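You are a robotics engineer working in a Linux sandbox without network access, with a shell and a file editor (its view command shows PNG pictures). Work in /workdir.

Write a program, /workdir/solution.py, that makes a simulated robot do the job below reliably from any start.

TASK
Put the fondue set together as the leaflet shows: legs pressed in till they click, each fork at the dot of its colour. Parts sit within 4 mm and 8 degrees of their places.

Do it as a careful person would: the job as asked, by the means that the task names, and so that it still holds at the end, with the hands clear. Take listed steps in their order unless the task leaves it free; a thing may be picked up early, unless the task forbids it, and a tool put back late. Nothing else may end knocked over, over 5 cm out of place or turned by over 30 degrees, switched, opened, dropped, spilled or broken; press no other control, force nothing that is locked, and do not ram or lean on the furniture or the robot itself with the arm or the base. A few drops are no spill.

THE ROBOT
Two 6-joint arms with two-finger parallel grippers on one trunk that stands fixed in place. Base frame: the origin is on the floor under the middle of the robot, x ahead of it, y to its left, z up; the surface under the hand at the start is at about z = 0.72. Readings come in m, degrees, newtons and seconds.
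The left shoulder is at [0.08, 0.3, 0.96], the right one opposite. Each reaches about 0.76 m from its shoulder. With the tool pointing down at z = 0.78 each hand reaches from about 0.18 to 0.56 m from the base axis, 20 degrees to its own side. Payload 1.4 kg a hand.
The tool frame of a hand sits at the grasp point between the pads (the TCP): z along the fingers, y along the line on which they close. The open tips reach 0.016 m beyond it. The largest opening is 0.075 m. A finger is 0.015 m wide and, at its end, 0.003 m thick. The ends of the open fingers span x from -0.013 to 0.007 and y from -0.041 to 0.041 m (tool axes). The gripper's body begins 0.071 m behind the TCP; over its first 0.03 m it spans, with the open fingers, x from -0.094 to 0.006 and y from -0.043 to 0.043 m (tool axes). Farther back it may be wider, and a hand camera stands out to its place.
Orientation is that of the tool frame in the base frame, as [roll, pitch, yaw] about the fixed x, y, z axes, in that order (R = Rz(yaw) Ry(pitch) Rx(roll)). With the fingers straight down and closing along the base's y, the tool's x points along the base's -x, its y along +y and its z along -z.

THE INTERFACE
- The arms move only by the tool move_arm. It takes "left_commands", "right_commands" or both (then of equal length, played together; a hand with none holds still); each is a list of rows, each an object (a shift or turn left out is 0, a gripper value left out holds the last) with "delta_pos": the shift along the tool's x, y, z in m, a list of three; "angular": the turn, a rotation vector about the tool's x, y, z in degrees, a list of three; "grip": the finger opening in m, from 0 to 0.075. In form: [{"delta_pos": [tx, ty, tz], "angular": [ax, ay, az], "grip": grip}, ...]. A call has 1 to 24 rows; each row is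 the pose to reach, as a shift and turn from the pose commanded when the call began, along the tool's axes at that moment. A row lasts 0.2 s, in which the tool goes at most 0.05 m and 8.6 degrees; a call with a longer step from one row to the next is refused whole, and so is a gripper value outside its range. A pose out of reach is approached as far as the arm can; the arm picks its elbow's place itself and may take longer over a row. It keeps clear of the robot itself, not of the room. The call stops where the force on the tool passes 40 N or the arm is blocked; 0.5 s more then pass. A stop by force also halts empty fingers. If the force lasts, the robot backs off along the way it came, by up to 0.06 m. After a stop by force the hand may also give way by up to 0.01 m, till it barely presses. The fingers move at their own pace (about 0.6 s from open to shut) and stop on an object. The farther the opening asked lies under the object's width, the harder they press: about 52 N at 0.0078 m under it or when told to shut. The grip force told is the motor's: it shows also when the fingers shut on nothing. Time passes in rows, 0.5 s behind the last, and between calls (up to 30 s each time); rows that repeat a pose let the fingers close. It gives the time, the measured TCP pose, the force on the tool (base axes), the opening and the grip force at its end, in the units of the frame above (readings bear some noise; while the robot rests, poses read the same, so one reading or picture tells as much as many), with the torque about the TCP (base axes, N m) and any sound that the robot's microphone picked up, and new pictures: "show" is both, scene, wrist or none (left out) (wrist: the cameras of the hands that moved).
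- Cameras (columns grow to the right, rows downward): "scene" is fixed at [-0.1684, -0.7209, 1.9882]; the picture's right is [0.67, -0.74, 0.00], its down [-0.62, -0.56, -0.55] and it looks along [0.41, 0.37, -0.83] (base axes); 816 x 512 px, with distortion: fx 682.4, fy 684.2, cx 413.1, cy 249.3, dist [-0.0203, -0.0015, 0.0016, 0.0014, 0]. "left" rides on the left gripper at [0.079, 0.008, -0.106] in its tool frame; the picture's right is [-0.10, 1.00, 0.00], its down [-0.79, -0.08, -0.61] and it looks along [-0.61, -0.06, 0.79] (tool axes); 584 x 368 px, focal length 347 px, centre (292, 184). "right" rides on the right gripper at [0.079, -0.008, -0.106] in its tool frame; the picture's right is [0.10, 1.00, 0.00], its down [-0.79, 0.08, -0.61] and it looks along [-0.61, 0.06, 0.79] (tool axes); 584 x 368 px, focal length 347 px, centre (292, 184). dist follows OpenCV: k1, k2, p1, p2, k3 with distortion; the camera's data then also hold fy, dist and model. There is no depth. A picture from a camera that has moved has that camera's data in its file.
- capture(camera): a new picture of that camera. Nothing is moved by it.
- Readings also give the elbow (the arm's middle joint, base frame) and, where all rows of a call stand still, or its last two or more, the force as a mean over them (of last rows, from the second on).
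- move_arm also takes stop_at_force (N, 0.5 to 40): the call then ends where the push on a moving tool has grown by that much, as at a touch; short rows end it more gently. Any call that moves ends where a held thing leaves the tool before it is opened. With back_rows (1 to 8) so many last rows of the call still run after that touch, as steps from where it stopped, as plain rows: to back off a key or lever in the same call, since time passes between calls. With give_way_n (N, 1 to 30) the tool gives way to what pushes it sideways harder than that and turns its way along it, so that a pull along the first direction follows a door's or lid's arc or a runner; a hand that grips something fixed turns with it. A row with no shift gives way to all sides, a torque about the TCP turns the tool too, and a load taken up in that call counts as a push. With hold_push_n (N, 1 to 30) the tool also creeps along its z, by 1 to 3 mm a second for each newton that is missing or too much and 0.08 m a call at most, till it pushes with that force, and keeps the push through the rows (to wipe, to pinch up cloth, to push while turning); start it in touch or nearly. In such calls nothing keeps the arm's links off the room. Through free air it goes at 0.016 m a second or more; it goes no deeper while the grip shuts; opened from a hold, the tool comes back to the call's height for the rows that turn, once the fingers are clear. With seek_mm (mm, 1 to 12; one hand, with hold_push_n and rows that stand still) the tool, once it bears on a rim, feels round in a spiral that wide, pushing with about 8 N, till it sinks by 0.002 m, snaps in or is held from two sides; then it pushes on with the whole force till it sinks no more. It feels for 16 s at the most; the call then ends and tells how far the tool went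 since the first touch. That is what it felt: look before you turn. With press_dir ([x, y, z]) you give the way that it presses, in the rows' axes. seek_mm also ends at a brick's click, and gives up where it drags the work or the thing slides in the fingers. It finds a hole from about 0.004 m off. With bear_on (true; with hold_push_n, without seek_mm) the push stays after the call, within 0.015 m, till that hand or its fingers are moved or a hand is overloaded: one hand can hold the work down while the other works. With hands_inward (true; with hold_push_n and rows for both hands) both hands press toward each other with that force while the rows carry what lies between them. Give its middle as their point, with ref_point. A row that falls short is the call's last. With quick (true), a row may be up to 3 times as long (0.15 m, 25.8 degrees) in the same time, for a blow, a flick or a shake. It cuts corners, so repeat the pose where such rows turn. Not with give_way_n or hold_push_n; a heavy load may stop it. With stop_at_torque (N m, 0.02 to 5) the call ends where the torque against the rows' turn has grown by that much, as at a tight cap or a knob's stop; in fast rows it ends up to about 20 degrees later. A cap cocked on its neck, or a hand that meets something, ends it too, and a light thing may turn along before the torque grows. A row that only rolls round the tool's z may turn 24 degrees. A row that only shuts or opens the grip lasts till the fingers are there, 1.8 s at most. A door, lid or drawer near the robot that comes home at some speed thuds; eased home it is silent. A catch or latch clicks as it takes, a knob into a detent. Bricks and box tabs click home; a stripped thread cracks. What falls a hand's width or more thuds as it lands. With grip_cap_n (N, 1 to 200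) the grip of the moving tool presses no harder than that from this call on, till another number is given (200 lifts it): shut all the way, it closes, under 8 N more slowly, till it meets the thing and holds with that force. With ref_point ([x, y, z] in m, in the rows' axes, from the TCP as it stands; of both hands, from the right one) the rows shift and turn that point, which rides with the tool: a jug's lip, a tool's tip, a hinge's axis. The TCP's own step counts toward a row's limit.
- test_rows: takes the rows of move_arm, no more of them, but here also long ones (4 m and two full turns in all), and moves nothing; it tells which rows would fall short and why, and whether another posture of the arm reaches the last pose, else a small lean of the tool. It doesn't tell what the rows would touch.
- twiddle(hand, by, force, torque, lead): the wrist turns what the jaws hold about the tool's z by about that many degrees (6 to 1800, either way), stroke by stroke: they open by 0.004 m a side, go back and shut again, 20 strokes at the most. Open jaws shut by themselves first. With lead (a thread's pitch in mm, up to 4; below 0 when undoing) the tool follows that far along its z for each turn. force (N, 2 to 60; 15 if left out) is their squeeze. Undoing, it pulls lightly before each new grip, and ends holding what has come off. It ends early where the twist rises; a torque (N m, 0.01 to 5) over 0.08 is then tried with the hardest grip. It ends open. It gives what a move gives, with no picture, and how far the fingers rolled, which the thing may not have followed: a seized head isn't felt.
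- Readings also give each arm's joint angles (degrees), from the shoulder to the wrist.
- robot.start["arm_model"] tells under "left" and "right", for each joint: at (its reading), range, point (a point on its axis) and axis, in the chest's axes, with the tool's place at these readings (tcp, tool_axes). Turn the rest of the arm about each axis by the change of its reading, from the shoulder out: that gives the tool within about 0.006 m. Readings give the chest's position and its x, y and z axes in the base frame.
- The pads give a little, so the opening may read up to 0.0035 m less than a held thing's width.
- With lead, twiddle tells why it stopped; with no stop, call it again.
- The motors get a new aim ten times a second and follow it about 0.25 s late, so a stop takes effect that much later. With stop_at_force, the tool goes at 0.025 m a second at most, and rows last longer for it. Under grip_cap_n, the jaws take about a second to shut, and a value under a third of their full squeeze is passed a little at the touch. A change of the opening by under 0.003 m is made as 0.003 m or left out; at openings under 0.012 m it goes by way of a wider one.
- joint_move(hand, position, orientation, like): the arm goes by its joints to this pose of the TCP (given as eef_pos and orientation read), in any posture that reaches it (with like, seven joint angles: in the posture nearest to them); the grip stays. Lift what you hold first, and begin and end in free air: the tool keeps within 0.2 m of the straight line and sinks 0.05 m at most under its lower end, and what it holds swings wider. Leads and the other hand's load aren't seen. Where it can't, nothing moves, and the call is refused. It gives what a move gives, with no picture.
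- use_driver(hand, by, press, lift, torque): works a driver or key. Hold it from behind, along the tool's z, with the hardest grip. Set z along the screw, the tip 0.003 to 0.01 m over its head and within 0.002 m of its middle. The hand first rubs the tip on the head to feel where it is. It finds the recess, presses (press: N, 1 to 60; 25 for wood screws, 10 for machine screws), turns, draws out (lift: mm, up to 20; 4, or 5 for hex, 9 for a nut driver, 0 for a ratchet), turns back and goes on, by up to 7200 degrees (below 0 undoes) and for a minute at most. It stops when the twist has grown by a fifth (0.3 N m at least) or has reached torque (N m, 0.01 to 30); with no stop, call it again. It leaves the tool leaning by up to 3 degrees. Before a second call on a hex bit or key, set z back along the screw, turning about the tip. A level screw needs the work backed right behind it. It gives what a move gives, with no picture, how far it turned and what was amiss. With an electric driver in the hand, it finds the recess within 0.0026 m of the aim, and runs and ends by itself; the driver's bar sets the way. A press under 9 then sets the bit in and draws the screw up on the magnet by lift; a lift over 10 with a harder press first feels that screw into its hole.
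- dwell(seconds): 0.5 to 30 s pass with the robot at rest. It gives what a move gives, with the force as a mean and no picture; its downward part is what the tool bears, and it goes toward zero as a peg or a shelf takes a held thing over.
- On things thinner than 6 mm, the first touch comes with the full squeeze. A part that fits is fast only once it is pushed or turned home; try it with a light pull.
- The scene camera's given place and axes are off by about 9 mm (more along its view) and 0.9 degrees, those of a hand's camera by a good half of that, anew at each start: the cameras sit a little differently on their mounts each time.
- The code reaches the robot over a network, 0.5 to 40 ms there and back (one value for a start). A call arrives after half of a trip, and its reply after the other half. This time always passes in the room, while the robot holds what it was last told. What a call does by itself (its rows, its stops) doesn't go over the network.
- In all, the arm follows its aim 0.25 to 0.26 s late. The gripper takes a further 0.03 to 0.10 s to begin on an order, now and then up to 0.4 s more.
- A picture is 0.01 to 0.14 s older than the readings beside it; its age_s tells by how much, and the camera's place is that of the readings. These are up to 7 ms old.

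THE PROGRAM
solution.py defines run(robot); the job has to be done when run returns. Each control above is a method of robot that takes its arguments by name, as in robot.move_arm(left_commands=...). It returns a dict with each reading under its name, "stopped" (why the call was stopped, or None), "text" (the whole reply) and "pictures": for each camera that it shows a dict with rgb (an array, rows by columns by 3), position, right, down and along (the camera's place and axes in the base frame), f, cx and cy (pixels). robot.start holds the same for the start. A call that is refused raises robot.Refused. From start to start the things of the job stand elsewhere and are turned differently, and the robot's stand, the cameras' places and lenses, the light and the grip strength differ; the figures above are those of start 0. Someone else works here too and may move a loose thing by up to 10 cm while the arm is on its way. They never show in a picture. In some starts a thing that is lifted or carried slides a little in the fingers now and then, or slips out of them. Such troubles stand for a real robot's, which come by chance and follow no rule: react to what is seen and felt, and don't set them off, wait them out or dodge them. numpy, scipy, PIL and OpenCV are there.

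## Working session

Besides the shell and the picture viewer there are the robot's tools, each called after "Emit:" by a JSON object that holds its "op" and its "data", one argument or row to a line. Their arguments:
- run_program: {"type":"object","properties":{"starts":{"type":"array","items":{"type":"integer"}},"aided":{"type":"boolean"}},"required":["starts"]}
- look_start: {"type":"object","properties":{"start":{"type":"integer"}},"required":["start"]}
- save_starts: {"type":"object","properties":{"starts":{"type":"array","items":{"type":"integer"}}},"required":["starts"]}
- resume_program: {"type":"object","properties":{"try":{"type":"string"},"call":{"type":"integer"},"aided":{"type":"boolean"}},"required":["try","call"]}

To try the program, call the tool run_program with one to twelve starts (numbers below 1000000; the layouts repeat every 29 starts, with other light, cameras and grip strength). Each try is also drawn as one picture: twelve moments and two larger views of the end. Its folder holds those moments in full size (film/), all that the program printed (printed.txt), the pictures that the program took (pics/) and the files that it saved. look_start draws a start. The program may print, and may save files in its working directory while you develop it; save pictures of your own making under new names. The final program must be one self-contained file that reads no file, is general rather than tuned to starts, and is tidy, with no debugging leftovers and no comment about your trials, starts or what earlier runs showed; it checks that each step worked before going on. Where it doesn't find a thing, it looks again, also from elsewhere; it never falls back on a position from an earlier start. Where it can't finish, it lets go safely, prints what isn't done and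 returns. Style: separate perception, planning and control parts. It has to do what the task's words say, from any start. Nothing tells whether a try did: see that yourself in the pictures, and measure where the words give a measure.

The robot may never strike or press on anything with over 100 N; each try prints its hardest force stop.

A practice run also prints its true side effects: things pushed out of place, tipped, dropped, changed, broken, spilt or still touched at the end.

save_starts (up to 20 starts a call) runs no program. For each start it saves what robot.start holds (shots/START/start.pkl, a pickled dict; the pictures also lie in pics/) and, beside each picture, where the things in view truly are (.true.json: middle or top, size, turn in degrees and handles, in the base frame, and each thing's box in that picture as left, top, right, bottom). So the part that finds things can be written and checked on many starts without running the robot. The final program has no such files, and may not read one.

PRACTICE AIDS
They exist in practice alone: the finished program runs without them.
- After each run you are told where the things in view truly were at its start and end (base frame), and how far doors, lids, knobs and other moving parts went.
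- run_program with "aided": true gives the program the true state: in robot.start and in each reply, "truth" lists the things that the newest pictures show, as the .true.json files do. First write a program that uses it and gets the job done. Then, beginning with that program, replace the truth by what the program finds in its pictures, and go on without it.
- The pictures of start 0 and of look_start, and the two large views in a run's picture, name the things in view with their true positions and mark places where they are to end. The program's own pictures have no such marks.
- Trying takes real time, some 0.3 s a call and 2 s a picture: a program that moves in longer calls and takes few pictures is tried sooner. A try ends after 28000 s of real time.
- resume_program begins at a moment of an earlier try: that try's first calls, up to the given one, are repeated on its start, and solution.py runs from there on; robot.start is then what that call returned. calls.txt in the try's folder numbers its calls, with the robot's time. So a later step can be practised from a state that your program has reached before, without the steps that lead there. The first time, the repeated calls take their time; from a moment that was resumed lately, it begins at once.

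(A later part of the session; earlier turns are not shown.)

```bash
cd /workdir; cat src/d_edges.py src/e_perception.py
```

```text
from a_geometry import *

# =============================================================================
# Perception: fitting shapes to the edges in pictures
# =============================================================================

EDGE_STRENGTH = 0.045     # relative brightness change per pixel at which an edge counts half
SLOPE_UNIT = 1 / 8192
DIRECTIONS = 12


class View(Body):
    """One picture, with the camera's pose and the bodies that may block its sight."""

    def __init__(self, picture, T, screens=(), wood=np.zeros(3)):
        super().__init__(None, T, "camera")
        self.rgb = np.ascontiguousarray(picture["rgb"])
        self.f = picture["f"]
        self.centre = np.array([picture["cx"], picture["cy"]]) - 0.5
        self.size = np.array(self.rgb.shape[1::-1])
        self.screens = list(screens)      # (shape, pose in the camera's frame, margin)
        self.wood = wood                  # the tint that the table has for this camera
        self.kept = {}                    # what has been worked out from the picture, shared with copies

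    def shrunk(self, factor):
        """This view at a lower resolution, in which a rougher guess still meets the edges."""
        if factor not in self.kept:
            rgb = cv2.resize(self.rgb, None, fx=1 / factor, fy=1 / factor, interpolation=cv2.INTER_AREA)
            cx, cy = (self.centre + 0.5) / factor
            self.kept[factor] = View({"rgb": rgb, "f": self.f / factor, "cx": cx, "cy": cy}, self.pose, self.screens)
        self.kept[factor].pose, self.kept[factor].wood = self.pose, self.wood
        return self.kept[factor]

    @property
    def slopes(self):
        """Relative gradients along x and y of the brightness and of two colour contrasts."""
        if "slopes" not in self.kept:
            image = cv2.GaussianBlur(self.rgb.astype(np.float32), (0, 0), 0.7)
            level = cv2.GaussianBlur(image, (0, 0), 3) + 14
            mix = np.array([[1 / 3, 1 / 3, 1 / 3], [0.8, 0, -0.8], [-0.75, 1.5, -0.75]], np.float32)
            self.kept["slopes"] = [cv2.transform(cv2.Sobel(image, -1, *order) / (8 * SLOPE_UNIT * level), mix)
                                   .astype(np.int16) for order in ((1, 0), (0, 1))]
        return self.kept["slopes"]

    @property
    def energy(self):
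        """One map for each edge direction: high near such an edge, about zero in clutter."""
        if "energy" not in self.kept:
            gx, gy = (slope * np.float32(SLOPE_UNIT) for slope in self.slopes)
            xx, xy, yy = (gx * gx).sum(2), (gx * gy).sum(2), (gy * gy).sum(2)
            total = xx + yy + 1e-12
            strength = total / (total + EDGE_STRENGTH ** 2)
            maps = []
            for angle in np.pi * np.arange(DIRECTIONS) / DIRECTIONS:
                c, s = np.float32(np.cos(angle)), np.float32(np.sin(angle))
                part = ((c * c * xx + 2 * c * s * xy + s * s * yy) / total) ** 2
                maps.append(cv2.GaussianBlur(part * part * strength, (0, 0), 1.3))
            maps = np.array(maps)
            self.kept["energy"] = np.pad(np.round(120 * (maps - maps.mean(0))).astype(np.int8), ((0, 0), (1, 1), (1, 1)))
        return self.kept["energy"]

    def project(self, points):
        """Pixels and depths of points in the world."""
        p = (np.asarray(points) - self.pose[:3, 3]) @ self.pose[:3, :3]
        depth = np.maximum(p[..., 2], 1e-3)
        return self.centre + self.f * p[..., :2] / depth[..., None], depth

    def inside(self, pixels, border=3):
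        return np.all((pixels > border) & (pixels < self.size - 1 - border), axis=-1)

    def sees(self, points, bodies=()):
        """Which world points are in the picture, and hidden neither by a hand nor by the bodies."""
        pixels, depth = self.project(points)
        seen = self.inside(pixels) & (depth > 0.02)
        blockers = [(Body(shape, self.pose @ T), margin) for shape, T, margin in self.screens]
        rays = unit(points - self.place)
        for body, margin in blockers + [(body, -0.3 * MM) for body in bodies]:
            middle, radius = body.middle - self.place, body.shape.radius + 2 * MM
            near = seen & (rays @ middle > (np.sqrt(middle @ middle - radius ** 2) if norm(middle) > radius else -np.inf))
            if near.any():
                back = inverse(body.pose)
                seen[near] = ~body.shape.hides(apply(back, self.place), apply(back, points[near]), margin)
        return seen

    def tints(self, points):
        """How much redder than blue, greener than purple and brighter than the table these points look."""
        columns, rows = np.clip(np.round(self.project(points)[0]).astype(int), 0, self.size - 1).T
        red, green, blue = np.log(self.rgb[rows, columns].T + 4.0)
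        return np.c_[red - blue, green - (red + blue) / 2, (red + green + blue) / 3] - self.wood


def sample(image, pixels):
    return cv2.remap(image, pixels.astype(np.float32), None, cv2.INTER_LINEAR, borderMode=cv2.BORDER_REPLICATE)


class Trace:
    """The edge points of one body that one view should show."""

    def __init__(self, view, body, others=(), keep=None):
        self.view, self.body = view, body
        points, tangents, spacing = body.shape.outline(apply(inverse(body.pose), view.pose[:3, 3]))
        seen = np.ones(len(points), bool) if keep is None else keep(points)
        seen[seen] = view.sees(apply(body.pose, points[seen]), [body, *(b for b in others if b is not body)])
        self.points, self.tangents, self.spacing = points[seen], tangents[seen], spacing[seen]
        pixels, _, share = self.project()
        cells = np.unique((pixels // 4) @ (1, 1000), return_inverse=True)[1]
        self.spacing = self.spacing / np.maximum(np.bincount(cells, share)[cells] / 1.9, 1)     # edges that coincide count once

    def __len__(self):
        return len(self.points)

    def project(self):
        """Pixels, normals in the picture, and each point's share of the edge (1 for 3 pixels)."""
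        world = apply(self.body.pose, self.points)
        pixels = self.view.project(world)[0]
        along = self.view.project(world + self.tangents @ self.body.pose[:3, :3].T * 1e-4)[0] - pixels
        share = np.minimum(norm(along, axis=1) * self.spacing / 3e-4, 1.5)
        along = unit(along)
        return pixels, np.c_[-along[:, 1], along[:, 0]], share * self.view.inside(pixels)

    def match(self, reach):
        """For each point: how far off along its normal an edge lies, and how well that is supported."""
        pixels, normals, share = self.project()
        stride = 0.5 if reach < 2.5 else 1.0
        steps = np.arange(-np.ceil(2.5 * reach + 1), np.ceil(2.5 * reach + 1) + 0.1, stride)
        line = pixels[:, None] + steps[:, None] * normals[:, None]
        across, change = np.c_[normals[:, 1], -normals[:, 0]][:, None], 0
        gx, gy = self.view.slopes
        for k in (-1.2, 0, 1.2):
            at = line + k * across
            change = change + sample(gx, at) * normals[:, None, :1] + sample(gy, at) * normals[:, None, 1:]
        size = norm(change, axis=2) * (SLOPE_UNIT / 3)
        before, here, after = size[:, :-2], size[:, 1:-1], size[:, 2:]
        bend = np.minimum(before - 2 * here + after, -1e-9)
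        offsets = steps[1:-1] + stride * np.clip(0.5 * (before - after) / bend, -1, 1)
        strength = (here > before) * (here >= after) * here ** 2 / (here ** 2 + EDGE_STRENGTH ** 2)
        belief = strength * np.exp(-0.5 * (offsets / reach) ** 2)
        odds = belief ** 2
        offset = (odds * offsets).sum(1) / (odds.sum(1) + 1e-12)
        return offset, belief.max(1), normals, share

    def support(self, reach=1.0):
        """The length of edge that is found and that is expected, across each of six directions."""
        if not len(self):
            return np.zeros((2, 6))
        _, belief, normals, share = self.match(reach)
        across = share[:, None] * (normals @ heading(np.arange(0, 180, 30.0))[:, :2].T) ** 2
        return np.array([belief @ across, across.sum(0)])

    def scan(self, shifts, most=120):
        """The edge energy that the body would collect after each of these shifts in the world."""
        _, normals, share = self.project()
        pick = slice(None, None, max(1, len(self) // most))
        bins = np.round(np.arctan2(normals[pick, 1], normals[pick, 0]) / np.pi * DIRECTIONS).astype(int) % DIRECTIONS
        view = self.view
        points = ((apply(self.body.pose, self.points[pick]) - view.pose[:3, 3]) @ view.pose[:3, :3]).astype(np.float32)
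        x, y, z = (points[:, k] + (shifts @ view.pose[:3, k]).astype(np.float32)[:, None] for k in range(3))
        scale = np.float32(view.f) / np.maximum(z, np.float32(0.01))
        u, v = (np.clip(w * scale + np.float32(c + 1.5), 0, n + 1).astype(np.int32)
                for w, c, n in zip((x, y), view.centre, view.size))
        return view.energy[bins, v, u] @ share[pick].astype(np.float32) * (share.sum() / (120 * share[pick].sum() + 1e-9))

    def equations(self, reach):
        """Weighted offsets and how they change with a step of the body and of the camera."""
        offset, belief, normals, share = self.match(reach)
        view, world = self.view, apply(self.body.pose, self.points)
        p = (world - view.pose[:3, 3]) @ view.pose[:3, :3]
        local = np.c_[normals, -(normals * p[:, :2]).sum(1) / p[:, 2]] * (view.f / p[:, 2:])
        g = local @ view.pose[:3, :3].T
        weight = np.sqrt(share * belief) / (0.6 + 0.7 * reach)
        of_body = np.c_[g, np.cross(world - self.body.pose[:3, 3], g)]
        of_camera = -np.c_[g, np.cross(world - view.pose[:3, 3], g)]
        return offset * weight, of_body * weight[:, None], of_camera * weight[:, None]


def spread(shift, angle):
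    """Weights of a prior that allows this shift (mm) and turn (degrees), each one number or three."""
    return np.diag(1 / np.r_[np.broadcast_to(shift, 3) * MM, np.radians(np.broadcast_to(angle, 3))])


def fit(pairs, priors, others=(), reaches=(4, 2.5, 1.5, 1, 1)):
    """Moves the bodies and cameras that have a prior till the edges of (view, body) pairs match.

    priors maps each of them to (expected pose, weights). Returns each one's covariance.
    """
    slot = {body: slice(6 * i, 6 * i + 6) for i, body in enumerate(priors)}
    for n, reach in enumerate(reaches):
        if n in (0, len(reaches) // 2):
            traces = [t for t in (Trace(*pair[:2], others, *pair[2:]) for pair in pairs) if len(t)]
        for _ in range(2):
            H, b = np.zeros((6 * len(slot),) * 2), np.zeros(6 * len(slot))
            for body, (expected, weights) in priors.items():
                H[slot[body], slot[body]] += weights.T @ weights
                b[slot[body]] += weights.T @ weights @ step_between(body.pose, expected)
            for trace in traces:
                offset, *slopes = trace.equations(reach)
                parts = [(slot[k], J) for k, J in zip((trace.body, trace.view), slopes) if k in slot]
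                for i, J in parts:
                    b[i] += J.T @ offset
                    for j, K in parts:
                        H[i, j] += J.T @ K
            step = np.linalg.solve(H, b)
            for body, i in slot.items():
                body.pose = nudged(body.pose, step[i])
    covariance = np.linalg.inv(H)
    return {body: covariance[i, i] for body, i in slot.items()}
from c_models import *
from d_edges import *

# =============================================================================
# Perception: finding the camera's seat, the base and the parts
# =============================================================================

LIKELY, SURE = 0.5, 0.6      # shares of a body's edges that have to show


def find_mount(side, picture, gap):
    """Where a hand's camera truly sits, from the outline of the fingers in its picture."""
    view, hand = View(picture, np.eye(4)), Body(finger_outline(gap), inverse(CAMERA_MOUNT[side]))
    expected, shifts = hand.pose, lattice(0.013, (0.0012, 0.001, 0.0012), hand.pose[:3, :3])
    hand.pose = shifted(hand.pose, shifts[Trace(view, hand).scan(shifts).argmax()])
    fit([(view, hand)], {hand: (expected, spread(5, 0.35))}, reaches=(2, 1.5, 1, 1))
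    return inverse(hand.pose)


def support(views, body, others=()):
    """The share of a body's edges that the views show, in their weakest direction, and the edges' length."""
    found, length = np.array([Trace(view, body, others).support() for view in views]).transpose(1, 0, 2)
    mean = found.sum() / (length.sum() + 1e-9)
    weakest = ((found + 5 * mean) / (length + 5)).min(1)
    weights = np.sqrt(length.sum(1))
    return float(weakest @ weights / (weights.sum() + 1e-9)), float(length.sum() / 3)


def orient(view, bodies, reach, others=()):
    """Finds the camera's pose, within a reach, from bodies that stand still. Returns its covariance, or None."""
    expected, others = view.pose, [*bodies, *others]
    bodies = [body for body in bodies if view.inside(view.project(body.skin[::5])[0]).any()]
    step, swing = (0.002, round(reach / 0.014) * 2) if reach > 0.01 else (0.001, 0)
    rolls, shifts = range(-swing, swing + 1, 2), lattice((reach, reach, min(reach, 0.012)), (step, step, 3 * step), expected[:3, :3])
    best = -np.inf, expected
    for roll in rolls:
        view.pose = expected @ pose(rot_z(roll))
        traces = [trace for trace in (Trace(view.shrunk(2), body, others) for body in bodies) if len(trace) > 10]
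        if traces:
            scores = sum(trace.scan(shifts) for trace in traces) * (1 - 0.15 * (norm(shifts, axis=1) / shifts.max()) ** 2)
            best = max(best, (scores.max(), shifted(view.pose, -shifts[scores.argmax()])), key=lambda b: b[0])
    view.pose = best[1]
    covariance = fit([(view, body) for body in bodies], {view: (expected, spread(reach / 3 / MM, reach / 0.01))},
                     others, (5, 4, 3, 2, 1.5, 1) if reach > 0.01 else (3, 2, 1.5, 1))
    shares, lengths = np.reshape([support([view], body, others) for body in bodies], (-1, 2)).T
    if lengths.sum() > 60 and shares @ lengths > 0.45 * lengths.sum():
        return covariance[view]
    view.pose = expected
    return None


def track(views, part, others, reach, angle, poses=()):
    """Fits a part that lies at its last pose, or else within a reach of it or of one of some others.

    Returns the share of its edges that show; None if the views could hardly show any.
    """
    expected, best = part.pose, (-1.0, None)
    if sum(Trace(view, part, others).project()[2].sum() for view in views) < 20:
        return None
    step = np.maximum(np.divide(reach, 7), MM)
    coarse = [view.shrunk(int(np.clip(1.4 * step.max() * view.f / norm(view.place - part.middle), 1, 4))) for view in views]
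    for start, doubt in ((expected, 0), (likeliest(coarse, part, [expected, *poses], lattice(reach, step), others), 0.05)):
        part.pose = start
        fit([(view, part) for view in views], {part: (start, spread(0.4 * np.divide(reach, MM), angle))}, others, (3, 2, 1.5, 1))
        best = max(best, (support(views, part, others)[0] - doubt, part.pose), key=lambda b: b[0])
    part.pose = best[1]
    if len(part.kind.turns) == len(ROUND):
        part.pose = pose(align(expected[:3, 2], part.pose[:3, 2]) @ expected[:3, :3], part.place)
    return best[0]


def guesses(views, shape, centre, reach, yaws, count):
    """The likeliest places of a large upright body near a point, from shrunk views."""
    small, shifts, found = [view.shrunk(3) for view in views], lattice((0.04, 0.04, 0), 0.005), []
    for tile, yaw in product(lattice((*reach, 0), 0.08), yaws):
        body = Body(shape, pose(rot_z(yaw), centre + tile))
        traces = [trace for trace in (Trace(view, body) for view in small) if len(trace) > 20]
        if traces:
            scores = sum(trace.scan(shifts, 200) for trace in traces)
            found.append((scores.max(), shifted(body.pose, shifts[scores.argmax()])))
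    best = []
    for _, T in sorted(found, key=lambda f: -f[0]):
        if len(best) < count and all(distance > 0.03 or angle > 12 for distance, angle in (apart(T, B) for B in best)):
            best.append(T)
    return best


def find_base(view):
    """The base, as one picture of a camera that is not yet calibrated shows it, or None."""
    expected, best = view.pose, (0, None)
    for T in guesses([view], BASE, np.array([0.43, -0.06, MAT]), (0.09, 0.17), range(0, 360, 6), 5):
        base = Body(BASE, T, "base")
        if orient(view, [base], 0.04) is not None:
            share, length = support([view], base)
            T = expected @ inverse(view.pose) @ T
            if share > 0.62 and length > 250 and share * length > best[0]:
                best = share * length, Body(BASE, pose(rot_z(yaw_of(T)), (*T[:2, 3], MAT)), "base")
        view.pose = expected
    return best[1]


def table_tint(views, base):
    """The tint of the bare table round the base."""
    points = lattice((0.25, 0.42, 0), 0.012) + (0.52, base.place[1], MAT)
    tints = np.vstack([view.shrunk(2).tints(points[view.sees(points, [base])]) for view in views])
    return np.median(tints[tints[:, 2] > np.median(tints[:, 2]) - 0.7], axis=0)


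def colours(tints):
    """Which of these tints count as each colour."""
    warm, green, light = tints.T
    return {"blue": warm < -0.8, "grey": (warm > -0.8) & (warm < -0.27), "black": light < -0.8,
            "green": (green > 0.07 + 0.25 * np.maximum(warm, 0)) & (warm < 0.65),
            "brass": (warm > 0.35) & (green > 0.12), "orange": (warm > 0.2) & (green < 0.01)}


def has_its_colours(views, part, others):
    inner = part.middle + 0.93 * (part.skin - part.middle)
    tints = np.vstack([view.tints(inner[view.sees(inner, others)]) for view in views])
    found = colours(tints)
    return len(tints) > 20 and all(found[name].mean() >= share for name, share in part.kind.colours.items())


def best_views(views, body, others, count):
    """The views that show the most of a body, the nearer ones counting more."""
    points = body.skin[::max(1, len(body.shape.skin) // 25)]
    worth = np.array([view.sees(points, others).mean() ** 2 / norm(view.place - body.middle) for view in views])
    return [views[k] for k in np.argsort(-worth)[:count] if worth[k] > 0.15 * worth.max()]


def fit_loosely(views, body, prior, others):
    """Fits a body to views whose poses are each a little off. Returns its support, and the views as moved."""
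    views = [copy(view) for view in views]
    fit([(view, body) for view in views],
        {body: (body.pose, prior), **{view: (view.pose, spread(1.5, 0.25)) for view in views}}, others)
    share, length = support(views, body, others)
    return share * min(1.0, length / 60), views


def likeliest(views, body, poses, shifts, others):
    """The best of these poses of a body, each after the best of the shifts."""
    best = -np.inf, body.pose
    for T in poses:
        traces = [trace for trace in (Trace(view, body.at(T), others) for view in views) if len(trace) > 5]
        if traces:
            scores = sum(trace.scan(shifts, 60) for trace in traces) / np.sqrt(sum(t.project()[2].sum() for t in traces) + 20)
            if scores.max() > best[0]:
                best = scores.max(), shifted(T, shifts[scores.argmax()])
    return best[1]


def find_fixture(views, scene, shape, T, reach, swing):
    """The pose of a large upright body that stands within this reach and swing of a pose, or None."""
    body, others, best = Body(shape, T), scene.things(), (0.4, None)
    views = best_views(views, body, others, 8)
    for body.pose in guesses(views, shape, body.place, reach, yaw_of(T) + np.arange(-swing, swing + 1, 3), 3):
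        share = fit_loosely(best_views(views, body, others, 6), body, spread(5, (0.3, 0.3, 3)), others)[0]
        best = max(best, (share, pose(rot_z(yaw_of(body.pose)), (*body.place[:2], T[2, 3]))), key=lambda b: b[0])
    return best[1]


def find_fixtures(views, scene):
    """Adds to the scene the rack with its forks, the holders with their legs and the leaflet, if the views show them."""
    rack = find_fixture(views, scene, FULL_RACK, pose(p=(0.39, -0.54, MAT)), (0.09, 0.09), 9)
    holders = None if rack is None else find_fixture(views, scene, FULL_HOLDERS, rack @ pose(p=HOLDERS_AT), (0, 0), 3)
    if holders is not None:
        scene.rack = Body(RACK_SHAPE, rack, "rack")
        scene.holders = [Body(HOLDER, holders @ T, "holder") for T in HOLDERS_IN_ROW]
        scene.parts += [Part(KINDS["fork"], rack @ T) for T in FORKS_IN_RACK]
        scene.parts += [Part(KINDS["leg"], holder.pose) for holder in scene.holders]
        leaflet = find_fixture(views, scene, LEAFLET, rack @ pose(p=(0.32, 0.16, TABLE - MAT)), (0.09, 0.09), 18)
        scene.leaflet = None if leaflet is None else Body(LEAFLET, leaflet, "leaflet")


class ColourMap:
    """For each cell of the table, the share of the views that see each colour at a height above it."""

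    CELL = 0.005

    def __init__(self, views, scene, height):
        xs, ys = np.arange(0.13, 0.86, self.CELL), np.arange(-0.74, 0.46, self.CELL)
        self.cells = np.stack(np.meshgrid(xs, ys, [0.0], indexing="ij"), -1)[:, :, 0]
        points = self.cells.reshape(-1, 3)
        points[:, 2] = scene.ground(points)
        on_board, points, total = points[:, 2] > MAT + MM, points + UP * height, np.zeros(len(points))
        free = TABLE_TOP.distance(apply(inverse(scene.rack.pose), points)) < 0.008
        if scene.leaflet:
            free &= LEAFLET.distance(apply(inverse(scene.leaflet.pose), points)) > 0.01
        shares = {name: np.zeros(len(points)) for name in colours(np.zeros((0, 3)))}
        for view in views:
            seen = free & view.sees(points, scene.things())
            weight = (0.3 / norm(points[seen] - view.place, axis=1)) ** 2
            total[seen] += weight
            for name, found in colours(view.shrunk(2).tints(points[seen])).items():
                shares[name][seen] += weight * found
        shares["orange"][on_board] = 0
        self.shares = {name: (share / (total + 0.1)).reshape(len(xs), -1) for name, share in shares.items()}
        self.known = (total / (total + 0.1)).reshape(len(xs), -1)

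    def spots(self, kind, attitudes):
        """Places where a patch of a kind's size and colours stands out, the clearest first."""
        share = sum(self.shares[name] for name in kind.colours)
        half = int(kind.shape.radius / self.CELL) + 4
        under = lattice((half * self.CELL, half * self.CELL, 0), self.CELL) - UP * 0.3
        scores = np.zeros_like(share)
        for R in attitudes:
            back = inverse(pose(R, -R @ kind.shape.bounds.mean(0)))
            patch = kind.shape.hides(apply(back, UP * 50), apply(back, under)).reshape(2 * half + 1, -1).astype(np.float32)
            around = cv2.dilate(patch, np.ones((7, 7))) - cv2.dilate(patch, np.ones((3, 3)))
            inside, outside, known = (cv2.filter2D(image, -1, mask / mask.sum())
                                      for image, mask in ((share, patch), (share, around), (self.known, around)))
            scores = np.maximum(scores, inside - outside / (known + 0.02))
        peaks = (scores >= cv2.dilate(scores, np.ones((half | 1, half | 1)))) & (scores > 0.09)
        return self.cells[peaks][np.argsort(-scores[peaks])]


def attitudes(kind, fallen):
    """Groups of the ways in which a part may stand, or lie once it has fallen over."""
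    if fallen:
        return [[rot_z(yaw) @ rot_y(90) for yaw in range(0, 360, 15)], [rot_y(180)]]
    if len(kind.turns) < len(ROUND):
        return [list(rot_z(np.arange(0, 360 / len(kind.turns), 10)))]
    return [[np.eye(3)], [turn(heading(yaw) * tilt) for tilt in (14, 27) for yaw in range(0, 360, 60)]]


def recognise(views, scene, kind, spot, ways):
    """The support for a part of this kind at a spot, lying in one of these ways, and that part."""
    poses = [kind.resting(R, spot) for R in ways]
    part, others = Part(kind, poses[0]), scene.things()
    chosen, reach = best_views(views, part, others, 5), 0.013 + 0.17 * kind.shape.radius
    if not chosen:
        return 0.0, part
    part.pose = likeliest([view.shrunk(2) for view in chosen[:4]], part, poses,
                          lattice((reach, reach, 0.005), (0.003, 0.003, 0.005)), others)
    share, moved = fit_loosely(chosen, part, spread(5, 12), others)
    if kind.name == "pot" and share > 0.4:
        part.pose = likeliest([view.shrunk(2) for view in best_views(views, part, others, 10)], Body(HANDLE, part.pose),
                              part.pose @ pose(rot_z(np.arange(0, 360, 4))), lattice(0, 1), others)
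        share, moved = fit_loosely(chosen, part, spread(5, 12), others)
    hover = (part.skin[:, 2] - scene.ground(part.skin)).min()
    clash = min(body.shape.distance(apply(inverse(body.pose), part.skin)).min() for body in others)
    if share < LIKELY or abs(hover) > 0.012 or clash < -0.006 or not has_its_colours(moved, part, others):
        return 0.0, part
    sight = unit(np.mean([unit(part.middle - view.place) for view in chosen], axis=0))
    part.pose = shifted(part.pose, sight * hover / max(-sight[2], 0.5))
    return share, part


def find_parts(views, scene, fallen=False):
    """Adds to the scene the missing parts that the views show."""
    maps = {}
    for name in ("pot", "guard", "ring", "cover", "tin", "cup", "burner", "snuffer", "leg", "fork"):
        kind = KINDS[name]
        if kind not in scene.missing() or (kind.is_rod and not fallen):
            continue
        groups, wanted, found = attitudes(kind, fallen), kind.count - len(scene.named(name)), []
        height = 0.04 if name == "pot" else 0.012
        maps[height] = maps.get(height) or ColourMap(views, scene, height)
        spots = [spot for spot in maps[height].spots(kind, groups[0])
                 if all(norm((spot - part.middle)[:2]) > 0.02 and
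                        part.shape.distance(apply(inverse(part.pose), [spot + UP * 0.012]))[0] > 0.01 for part in scene.parts)]
        for spot in spots[:wanted + 7]:
            best = 0.0, None
            for ways in groups:
                if sum(share > SURE for share, _ in found) < wanted and best[0] < SURE:
                    best = max(best, recognise(views, scene, kind, spot, ways), key=lambda b: b[0])
            if best[0] > LIKELY and all(norm(best[1].middle - rival.middle) > 0.02 for _, rival in found):
                found.append(best)
        scene.parts += [part for _, part in sorted(found, key=lambda f: -f[0])[:wanted]]


def tint_of(view, points, others):
    """The colour that a view shows at these points, as one tint, or None."""
    seen = view.sees(points, others)
    return np.median(view.tints(points[seen]), axis=0) if seen.sum() >= 4 else None


def cap_tint(view, fork, others):
    toward = unit(apply(inverse(fork.pose), view.place) * (1, 1, 0))
    points = [rot_z(angle) @ toward * 7 + UP * z for angle in (-30, -10, 10, 30) for z in (70, 73, 76, 79)]
    return tint_of(view, apply(fork.pose, np.array(points) * MM), others)


def dot_tint(view, base, dot, others):
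    return tint_of(view, apply(on_base(base, dot, RAIL + 0.5), lattice((0.002, 0.002, 0), MM)), others)


def match_colours(caps, dots):
    """For each dot, the number of the cap that has its colour."""
    caps, dots = (np.subtract(tints, np.mean(tints, axis=0)) * (1, 1.5, 0.6) for tints in (caps, dots))
    return linear_sum_assignment(((dots[:, None] - caps) ** 2).sum(2))[1]
```

```bash
cd /workdir; cat src/f_planning.py
```

```text
from c_models import *

# =============================================================================
# Planning: grips, paths and viewpoints that are in reach and touch nothing
# =============================================================================

SLACK = 2.5               # degrees that every joint keeps from its ends
FAR = 0.03                # clearances beyond this count as equal


def with_radius(points):
    return np.c_[points, np.zeros(len(points))]


class Room:
    """What an arm has to keep clear of."""

    def __init__(self, bodies, floor=TABLE):
        self.bodies, self.floor = [*bodies, TRUNK], floor
        self.backs = [inverse(body.pose) for body in self.bodies]
        corners = np.array([apply(body.pose, list(product(*body.shape.bounds.T))) for body in self.bodies])
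        self.low, self.high = corners.min(1) - FAR, corners.max(1) + FAR

    def gaps(self, balls):
        """How far each ball (x, y, z, radius) is from everything."""
        points, radii = balls[..., :3].reshape(-1, 3), balls[..., 3].ravel()
        gaps = np.minimum(points[:, 2] - radii - self.floor, FAR)
        low, high = points - radii[:, None], points + radii[:, None]
        for k in np.flatnonzero(((self.low < high.max(0)) & (self.high > low.min(0))).all(1)):
            near = np.flatnonzero(((self.low[k] < high) & (self.high[k] > low)).all(1))
            if len(near):
                found = self.bodies[k].shape.distance(apply(self.backs[k], points[near])) - radii[near]
                gaps[near] = np.minimum(gaps[near], found)
        return gaps.reshape(balls.shape[:-1])

    def clearance(self, side, tools, gap, load=None):
        """The least gap of hand, arm and load (points in the tool's frame) at each pose of the tool."""
        local = hand_balls(gap)
        if load is not None:
            local = np.vstack([local, with_radius(load)])
        hand = np.concatenate([apply(tools, local[:, :3]), np.tile(local[:, 3:], (len(tools), 1, 1))], -1)
        return self.gaps(np.concatenate([hand, arm_balls(side, solve(side, tools)[0])], 1)).min(1)


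def posture_cost(q, slack):
    """How much a posture is disliked: near the joints' ends or the full stretch, or with a twisted wrist."""
    return 1.5 * np.exp(-slack / 7) + 0.3 * ((q[..., 4] - 90) / 40) ** 2 + 0.3 * (q[..., 5] / 80) ** 2


def crowding(clearance, wanted):
    return 2 * max(0.0, 1 - clearance / wanted) ** 2


@dataclass
class Stop:
    """A hand at a part, taking it or leaving it."""
    cost: float
    tool: np.ndarray      # the tool's pose with the part at rest
    gap: float            # the opening with which the fingers pass the part
    away: np.ndarray      # the shift of the empty hand to where it is clear of the part
    lift: np.ndarray      # the shift of the full hand to where the part is free


class Station:
    """Finds how one hand can best work at a part that rests at a pose, for each of its grips."""

    def __init__(self, arm, kind, rest, bodies, stuck=0.0, opening=(0.02, 0.011), grips=None):
        self.arm, self.kind, self.rest, self.stuck, self.opening = arm, kind, rest, stuck, opening
        self.grips = grips or kind.grips
        self.room, self.crowded = Room(bodies), Room([*bodies, Body(kind.shape, rest)])
        self.tools = (rest @ pose(rot_z(kind.turns))) @ np.array([grip.tool for grip in self.grips])[:, None]
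        centre = pose(attitude(bearing(rest[:3, 3] - SHOULDER[arm.side]), 30), rest[:3, 3])
        error = step_between(centre, arm.reading_for(centre))
        read = pose(turn(np.degrees(error[3:])) @ self.tools[..., :3, :3], self.tools[..., :3, 3] + error[:3])
        q, slack = solve(arm.side, read)
        self.costs = np.where(slack > SLACK - 2, posture_cost(q, np.maximum(slack, 0)), np.inf)
        self.bounds, self.surcharges = self.costs.min(1), np.array([grip.cost for grip in self.grips], float)
        self.found = {}

    def best(self, index):
        """The cheapest Stop with this grip, or None."""
        if index not in self.found:
            best = None
            for k in np.argsort(self.costs[index]):
                if self.costs[index, k] >= (best.cost if best else np.inf):
                    break
                stop = self.check(self.grips[index], self.tools[index, k], self.costs[index, k])
                if stop and (not best or stop.cost < best.cost):
                    best = stop
            self.found[index] = best
        return self.found[index]

    def check(self, grip, tool, cost):
        side = self.arm.side
        gaps = [min(grip.width + extra, OPEN) for extra in self.opening]
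        if self.room.clearance(side, tool[None], gaps[-1])[0] < MM or not self.arm.reaches(tool):
            return None
        inward = -heading(bearing(tool[:3, 3] - SHOULDER[side]))
        load = apply(inverse(grip.tool), self.kind.shape.skin)
        if self.stuck:
            lifts = [self.rest[:3, 2] * (self.stuck + 0.008)]
        else:
            lifts = [UP * (0.032 if self.kind.name == "tin" else 0.025) + inward * back for back in (0, 0.015, -0.02, 0.035)]
        lift, lift_cost = self.way_out(tool, lifts, lambda tools: min(
            self.room.clearance(side, tools, grip.width).min(), 2 * self.room.gaps(with_radius(apply(tools[-1], load))).min()))
        if lift is None:
            return None
        top = apply(self.rest, self.kind.shape.skin)[:, 2].max() - tool[2, 3] + 0.028
        ways = [unit(way) for way in (UP * 0.4 - tool[:3, 2], UP, -tool[:3, 2], UP + inward)]
        aways = [way * min(top / max(way[2], 0.1), 0.055 if way[2] < 0.95 else top) for way in ways]
        best = None
        for n, gap in enumerate(gaps):
            away, away_cost = self.way_out(tool, aways, lambda tools: min(
                self.room.clearance(side, tools, gap).min(), 3 * self.crowded.clearance(side, tools, gap).min()))
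            if away is not None and (not best or cost + lift_cost + away_cost + 0.3 * n < best.cost):
                best = Stop(cost + lift_cost + away_cost + 0.3 * n, tool, gap, away, lift)
                if away_cost < 0.3:
                    break
        return best

    def way_out(self, tool, shifts, clearance_of):
        """The best of these shifts of the tool, and its cost."""
        best = None, np.inf
        for n, shift in enumerate(shifts):
            if 0.15 * n < best[1] and self.arm.reaches(shifted(tool, shift)):
                clearance = clearance_of(shifted(tool, np.linspace(0, 1, 3 + int(norm(shift) / 0.02))[:, None] * shift))
                if clearance > MM and 0.15 * n + crowding(clearance, 0.006) < best[1]:
                    best = shift, 0.15 * n + crowding(clearance, 0.006)
        return best


@dataclass
class Transfer:
    """One hand takes a part and sets it down elsewhere."""
    cost: float
    side: str
    grip: Grip
    take: Stop
    leave: Stop
    rest: np.ndarray      # where the part is to come to rest


def best_transfer(sources, targets, limit=np.inf):
    """The cheapest Transfer under the limit between Stations, which are given for each hand."""
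    options = sorted((source.surcharges[k] + source.bounds[k] + target.bounds[k], n, k)
                     for n, (source, target) in enumerate(zip(sources, targets))
                     for k in range(len(source.bounds)))
    best = None
    for bound, n, k in options:
        if bound >= (best.cost if best else limit):
            break
        take = sources[n].best(k)
        leave = take and targets[n].best(k)
        if leave:
            cost = sources[n].surcharges[k] + take.cost + leave.cost
            if cost < (best.cost if best else limit):
                best = Transfer(cost, sources[n].arm.side, sources[n].grips[k], take, leave, targets[n].rest)
    return best


def seat_station(arm, seat, bodies, grips=None):
    return Station(arm, seat.kind, seat.pose, bodies, seat.clear, (0.014, 0.008), grips)


class Planner:
    """Chooses which hand brings which part where."""

    EASY = 3.0            # a transfer that costs more is not made if there is a better way
    RELAY = 1.5           # what it costs to put a part down and take it up again

    def __init__(self, arms, scene):
        self.arms, self.scene = list(arms), scene
        self.failed = []          # the part, hand and grip of each transfer that went wrong

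    def sources(self, part, *gone):
        """How each hand can take a part where it lies, once some other things are gone."""
        stations = [Station(arm, part.kind, part.pose, self.scene.obstacles(part, *gone), part.stuck) for arm in self.arms]
        for station, (culprit, side, grip) in product(stations, self.failed):
            if culprit is part and side == station.arm.side:
                station.surcharges += [0.3 + 0.7 * (apart(grip.tool, g.tool)[1] < 8) for g in station.grips]
        return stations

    def effort(self, part, *gone):
        """What it costs to take a part at all."""
        sources = self.sources(part, *gone)
        transfer = best_transfer(sources, sources, 4 * self.EASY)
        return (transfer.cost + transfer.grip.cost) / 2 if transfer else np.inf

    def direct(self, seats):
        """The part for the first of these seats, chosen so that the others can follow, and its Transfer or None."""
        parts = [seats[0].wants] if seats[0].wants else self.scene.loose(seats[0].kind.name)
        sources, transfers = [self.sources(part) for part in parts], []
        for n, seat in enumerate(seats[:len(parts)]):
            bodies = self.scene.obstacles(*parts) + [Body(seat.kind.shape, earlier.pose) for earlier in seats[:n]]
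            targets = [seat_station(arm, seat, bodies) for arm in self.arms]
            transfers.append([best_transfer(source, targets) for source in sources])
        costs = [[min(transfer.cost if transfer else np.inf, 2 * self.EASY) for transfer in row] for row in transfers]
        k = linear_sum_assignment(costs)[1][0]
        return parts[k], transfers[0][k]

    def parking_places(self, part, near, avoid=()):
        """Poses in which a part can rest for a while on bare, level ground; roomy ones near a point first."""
        scene, kind = self.scene, part.kind
        spots = lattice((0.18, 0.42, 0), 0.03) + (0.43, scene.base.place[1] + 0.03, 0)
        spots[:, 2] = scene.ground(spots)
        room = Room([*scene.things(part), *avoid], -np.inf)
        if kind.is_rod or tilt_of(part.pose) > 135:
            ways = [rot_z(yaw) @ rot_y(90) for yaw in range(0, 360, 45)]
        else:
            ways = rot_z([0] if len(kind.turns) == len(ROUND) else np.arange(0, 360 / len(kind.turns), 40))
        places = []
        for R in ways:
            poses = np.array([kind.resting(R, spot) for spot in spots])
            skins = apply(poses, kind.shape.skin[::max(1, len(kind.shape.skin) // 40)])
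            under = scene.ground((spots[:, None] + 1.25 * (skins - spots[:, None])).reshape(-1, 3)).reshape(len(spots), -1)
            space = room.gaps(np.insert(skins, 3, 0.035, axis=2)).min(1) + 0.035
            on_table = TABLE_TOP.distance(apply(inverse(scene.rack.pose), spots)) <= 0
            worth = np.where((np.ptp(under, axis=1) < MM) & (space > 0.012) & on_table,
                             space - 0.1 * norm(spots - near, axis=1), -np.inf)
            for _ in range(max(2, 8 // len(ways))):
                k = worth.argmax()
                if np.isfinite(worth[k]):
                    places.append((worth[k], poses[k]))
                worth[norm(spots - spots[k], axis=1) < 0.08] = -np.inf
        return [T for _, T in sorted(places, key=lambda place: -place[0])]

    def relay(self, part, seat=None, limit=np.inf, avoid=()):
        """The Transfer to a parking place, chosen so that the part can well go on from there to its seat; or None."""
        sources, bodies, best = self.sources(part), self.scene.obstacles(part), None
        targets = seat and [seat_station(arm, seat, bodies) for arm in self.arms]
        for T in self.parking_places(part, (part.middle + self.scene.base.place) / 2, avoid):
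            middles = [Station(arm, part.kind, T, bodies) for arm in self.arms]
            first = best_transfer(sources, middles, limit)
            second = first and best_transfer(middles, targets or middles, limit - first.cost)
            if second:
                best, limit = first, first.cost + second.cost - 0.3
        return best

    def blocker(self, part):
        """The loose part, if any, that keeps the hands from this one."""
        neighbours = [body for body in self.scene.loose() if body is not part and not body.stuck
                      and norm(body.middle - part.middle) < 0.15 + body.shape.radius]
        efforts = [self.effort(part, body) for body in neighbours]
        return neighbours[np.argmin(efforts)] if min(efforts, default=np.inf) < self.EASY else None

    def haul(self, goal):
        """The arm, and its tool's pose on the base, that can best drag the base to a pose by a socket or a leg."""
        scene, options = self.scene, []
        way = np.array([between(scene.base.pose, goal, share) for share in np.linspace(0, 1, 6)])
        room, rest = Room(scene.obstacles()), Room(scene.things(*scene.assembly()), -np.inf)
        gaps = rest.gaps(np.insert(apply(way, BASE.skin), 3, 0, axis=2)).min(1)
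        if gaps.min() < min(0.008, gaps[0] - MM):
            return None
        for at, tilt, azimuth in product(SOCKETS, (10, 25, 40), range(0, 360, 15)):
            has_leg = any(part.seat and part.seat.at[:2] == at for part in scene.named("leg"))
            hold = pinch((*at, BOARD + (40 if has_leg else 3.5)), azimuth, tilt, 8)
            for arm in self.arms:
                q, slack = solve(arm.side, way @ hold)
                if slack.min() > 3 * SLACK:
                    lever = np.cross(scene.base.pose[:3, :2] @ at * MM, unit(goal[:3, 3] - scene.base.place))[2]
                    options.append((posture_cost(q, slack).max() + 10 * abs(lever) + has_leg, arm, hold))
        for _, arm, hold in sorted(options, key=lambda option: option[0]):
            approach = scene.base.pose @ hold @ pose(p=np.linspace((0, 0, 0), (0, 0, -0.04), 4))
            if (room.clearance(arm.side, approach, 0.04).min() > 0.003 and all(map(arm.reaches, way @ hold))
                    and rest.clearance(arm.side, way @ hold, 0.04).min() > 0.008):
                return arm, hold
        return None

    def base_aside(self, part, *gone):
        """The nearest pose to which the base can be dragged so that the hands get at a part, or None."""
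        scene, start, best = self.scene, self.scene.base.pose, (2 * self.EASY, None)
        shifts = lattice((0.12, 0.06, 0), (0.02, 0.03, 1))
        for shift in sorted(shifts[shifts[:, 0] <= 0], key=norm)[1:]:
            if 15 * norm(shift) + 0.5 < best[0] and self.haul(shifted(start, shift)):
                scene.move_base(shifted(start, shift))
                best = min(best, (self.effort(part, *gone) + 15 * norm(shift), scene.base.pose), key=lambda b: b[0])
                scene.move_base(start)
        return best[1]


def detours(side, start, goal):
    """Joint angles through which a way from one pose to another might lead."""
    poses = []
    middle = forward(side, (solve(side, start)[0] + solve(side, goal)[0]) / 2)[0]
    for T in (start, goal, middle):
        inward = -heading(bearing(T[:3, 3] - SHOULDER[side]))
        poses += [shifted(T, UP * up + inward * back) for up in (0.025, 0.06, 0.11, 0.17) for back in (0, 0.04, 0.11)]
        poses += [shifted(T, UP * up - inward * 0.05) for up in (0.04, 0.11, 0.17)]
        poses += [shifted(T, -T[:3, 2] * back) for back in (0.04, 0.09)]
        poses += [pose(attitude(bearing(-inward), 30), SHOULDER[side] - inward * out + UP * 0.07) for out in (0.33, 0.45)]
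    q, slack = solve(side, np.array(poses))
    return q[slack > SLACK]


def creep_out(arm, tool, room, gap, load):
    """Joint angles along a chain of short steps that leads from a tight spot up into the open."""
    dice, chain, reading = np.random.default_rng(0), [], arm.reading_for(tool)
    for _ in range(9):
        shifts, turns = dice.normal(0, 0.013, (150, 3)) + UP * 0.012, Rotation.from_rotvec(dice.normal(0, 0.05, (150, 3)))
        q, slack = solve(arm.side, pose(turns.as_matrix() @ reading[:3, :3], reading[:3, 3] + shifts))
        tools = pose(turns.as_matrix() @ tool[:3, :3], tool[:3, 3] + shifts)[slack > SLACK][:50]
        if not len(tools):
            break
        k = np.argmax(0.03 * np.log(np.clip(room.clearance(arm.side, tools, gap, load), 1e-5, 0.022)) + tools[:, 2, 3])
        chain.append(q[slack > SLACK][k])
        tool, reading = tools[k], forward(arm.side, chain[-1])[0]
    return np.reshape(chain, (-1, 6))


class Roadmap:
    """Postures of an arm, the first two being the ends of a way, and the search for that way among them."""

    def __init__(self, arm, q, room, gap, load, cruise):
        self.side, self.q, self.room, self.gap, self.load, self.cruise = arm.side, q, room, gap, load, cruise
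        nodes = forward(arm.side, q)[0]
        self.ends, self.own = nodes[:2], arm.own
        self.errors = np.array([step_between(T, arm.truth_for(T)) for T in nodes])
        self.at_ends = room.clearance(arm.side, np.array([arm.truth_for(T) for T in self.ends]), gap, load)
        self.own_at_ends = min(self.own.clearance(arm.side, self.ends, gap).min() - MM, 0.004)
        self.lengths = norm(nodes[:, None, :3, 3] - nodes[:, :3, 3], axis=2) + 0.0015 * np.abs(q[:, None] - q).max(2)

    def is_clear(self, a, b, margin):
        """Whether a leg keeps the margin and the cruising height; near the ends it may be tighter and lower."""
        share = np.linspace(0, 1, 3 + int(self.lengths[a, b] / 0.018))[:, None]
        read = forward(self.side, self.q[a] + (self.q[b] - self.q[a]) * share)[0]
        error = self.errors[a] + (self.errors[b] - self.errors[a]) * share
        tools = pose(Rotation.from_rotvec(error[:, 3:]).as_matrix() @ read[:, :3, :3], read[:, :3, 3] + error[:, :3])
        offsets = read[:, None, :3, 3] - self.ends[:, :3, 3]
        lowest = self.ends[:, 2, 3] + self.errors[:2, 2] + 0.6 * norm(offsets[..., :2], axis=2) - 0.008
        needed = np.minimum(self.at_ends * 0.7, self.at_ends - MM) + 0.2 * norm(offsets, axis=2) * margin / 0.02
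        return ((tools[:, 2, 3] >= np.minimum(lowest.min(1), self.cruise)).all()
                and (self.room.clearance(self.side, tools, self.gap, self.load) >= np.minimum(needed.min(1), margin)).all()
                and (self.own.clearance(self.side, read, self.gap) >= self.own_at_ends).all())

    def search(self, margin):
        """The postures at the corners of the shortest clear way, or None."""
        costs, passed = self.lengths + 0.05, set()
        for _ in range(300):
            before = dijkstra(costs, indices=1, return_predecessors=True)[1]
            if before[0] < 0:
                break
            way = [0]
            while way[-1] != 1:
                way.append(before[way[-1]])
            for a, b in sorted(set(zip(way, way[1:])) - passed, key=min):
                if not self.is_clear(a, b, margin):
                    costs[a, b] = costs[b, a] = 0
                    break
                passed.add((a, b))
            else:
                return self.q[way]
        return None


def route(arm, goal, room, gap, load=None, cruise=0.81):
    """The joint angles at the corners of a clear way to a pose of the tool, or None."""
    ends = np.array([arm.reading, arm.reading_for(goal)])
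    q = np.vstack([solve(arm.side, ends)[0], detours(arm.side, *ends)])
    for margin, is_tight in ((0.02, False), (0.014, True), (0.009, False), (0.005, False)):
        if is_tight:
            q = np.vstack([q, *(creep_out(arm, T, room, gap, load) for T in (arm.tool, goal))])
        tools = np.array([arm.truth_for(T) for T in forward(arm.side, q)[0]])
        clearances = room.clearance(arm.side, tools, gap, load)
        free = clearances >= min(0.7 * clearances[:2].min(), clearances[:2].min() - MM, margin)
        corners = Roadmap(arm, q[free], room, gap, load, cruise).search(margin)
        if corners is not None:
            return corners
    return None


SIGHT = unit(np.array([-0.42, 0, 0.907]))     # the middle of what the fingers leave free, in the tool's axes


def viewpoints(arm, points, room, distance, direction, screens=()):
    """Poses from which the hand's camera sees most of some points, about from this distance and in this direction."""
    side, target = arm.side, points.mean(0)
    out = bearing(target - SHOULDER[side])
    swing, tilt, far = np.array(list(product(range(-70, 71, 10), range(-30, 71, 10), (0.85, 1, 1.2, 1.45, 1.8)))).T
    R = attitude(out + swing, tilt)
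    cameras = target - R @ SIGHT * (distance * far)[:, None]
    tools = pose(R, cameras - R @ arm.mount[:3, 3])
    q, slack = solve(side, tools)
    costs = posture_cost(q, np.maximum(slack, 0)) + 12 * np.log(far) ** 2 + 12 * (1 - R @ SIGHT @ unit(direction))
    found = []
    for k in np.argsort(costs):
        if len(found) >= 3 and costs[k] > sorted(found)[2][0]:
            break
        if slack[k] > SLACK + 3 and room.clearance(side, tools[k:k + 1], arm.gap)[0] > 0.02 and arm.reaches(tools[k]):
            hidden = np.zeros(len(points), bool)
            for body in screens:
                back = inverse(body.pose)
                hidden |= body.shape.hides(apply(back, cameras[k]), apply(back, points))
            if not hidden.all():
                found.append((costs[k] + 8 * hidden.mean(), k))
    return [tools[k] for _, k in sorted(found)[:3]]


def looking(azimuth, slant):
    """The direction of a look that slants from straight down toward the azimuth."""
    return heading(azimuth) * np.sin(np.radians(slant)) - UP * np.cos(np.radians(slant))
```

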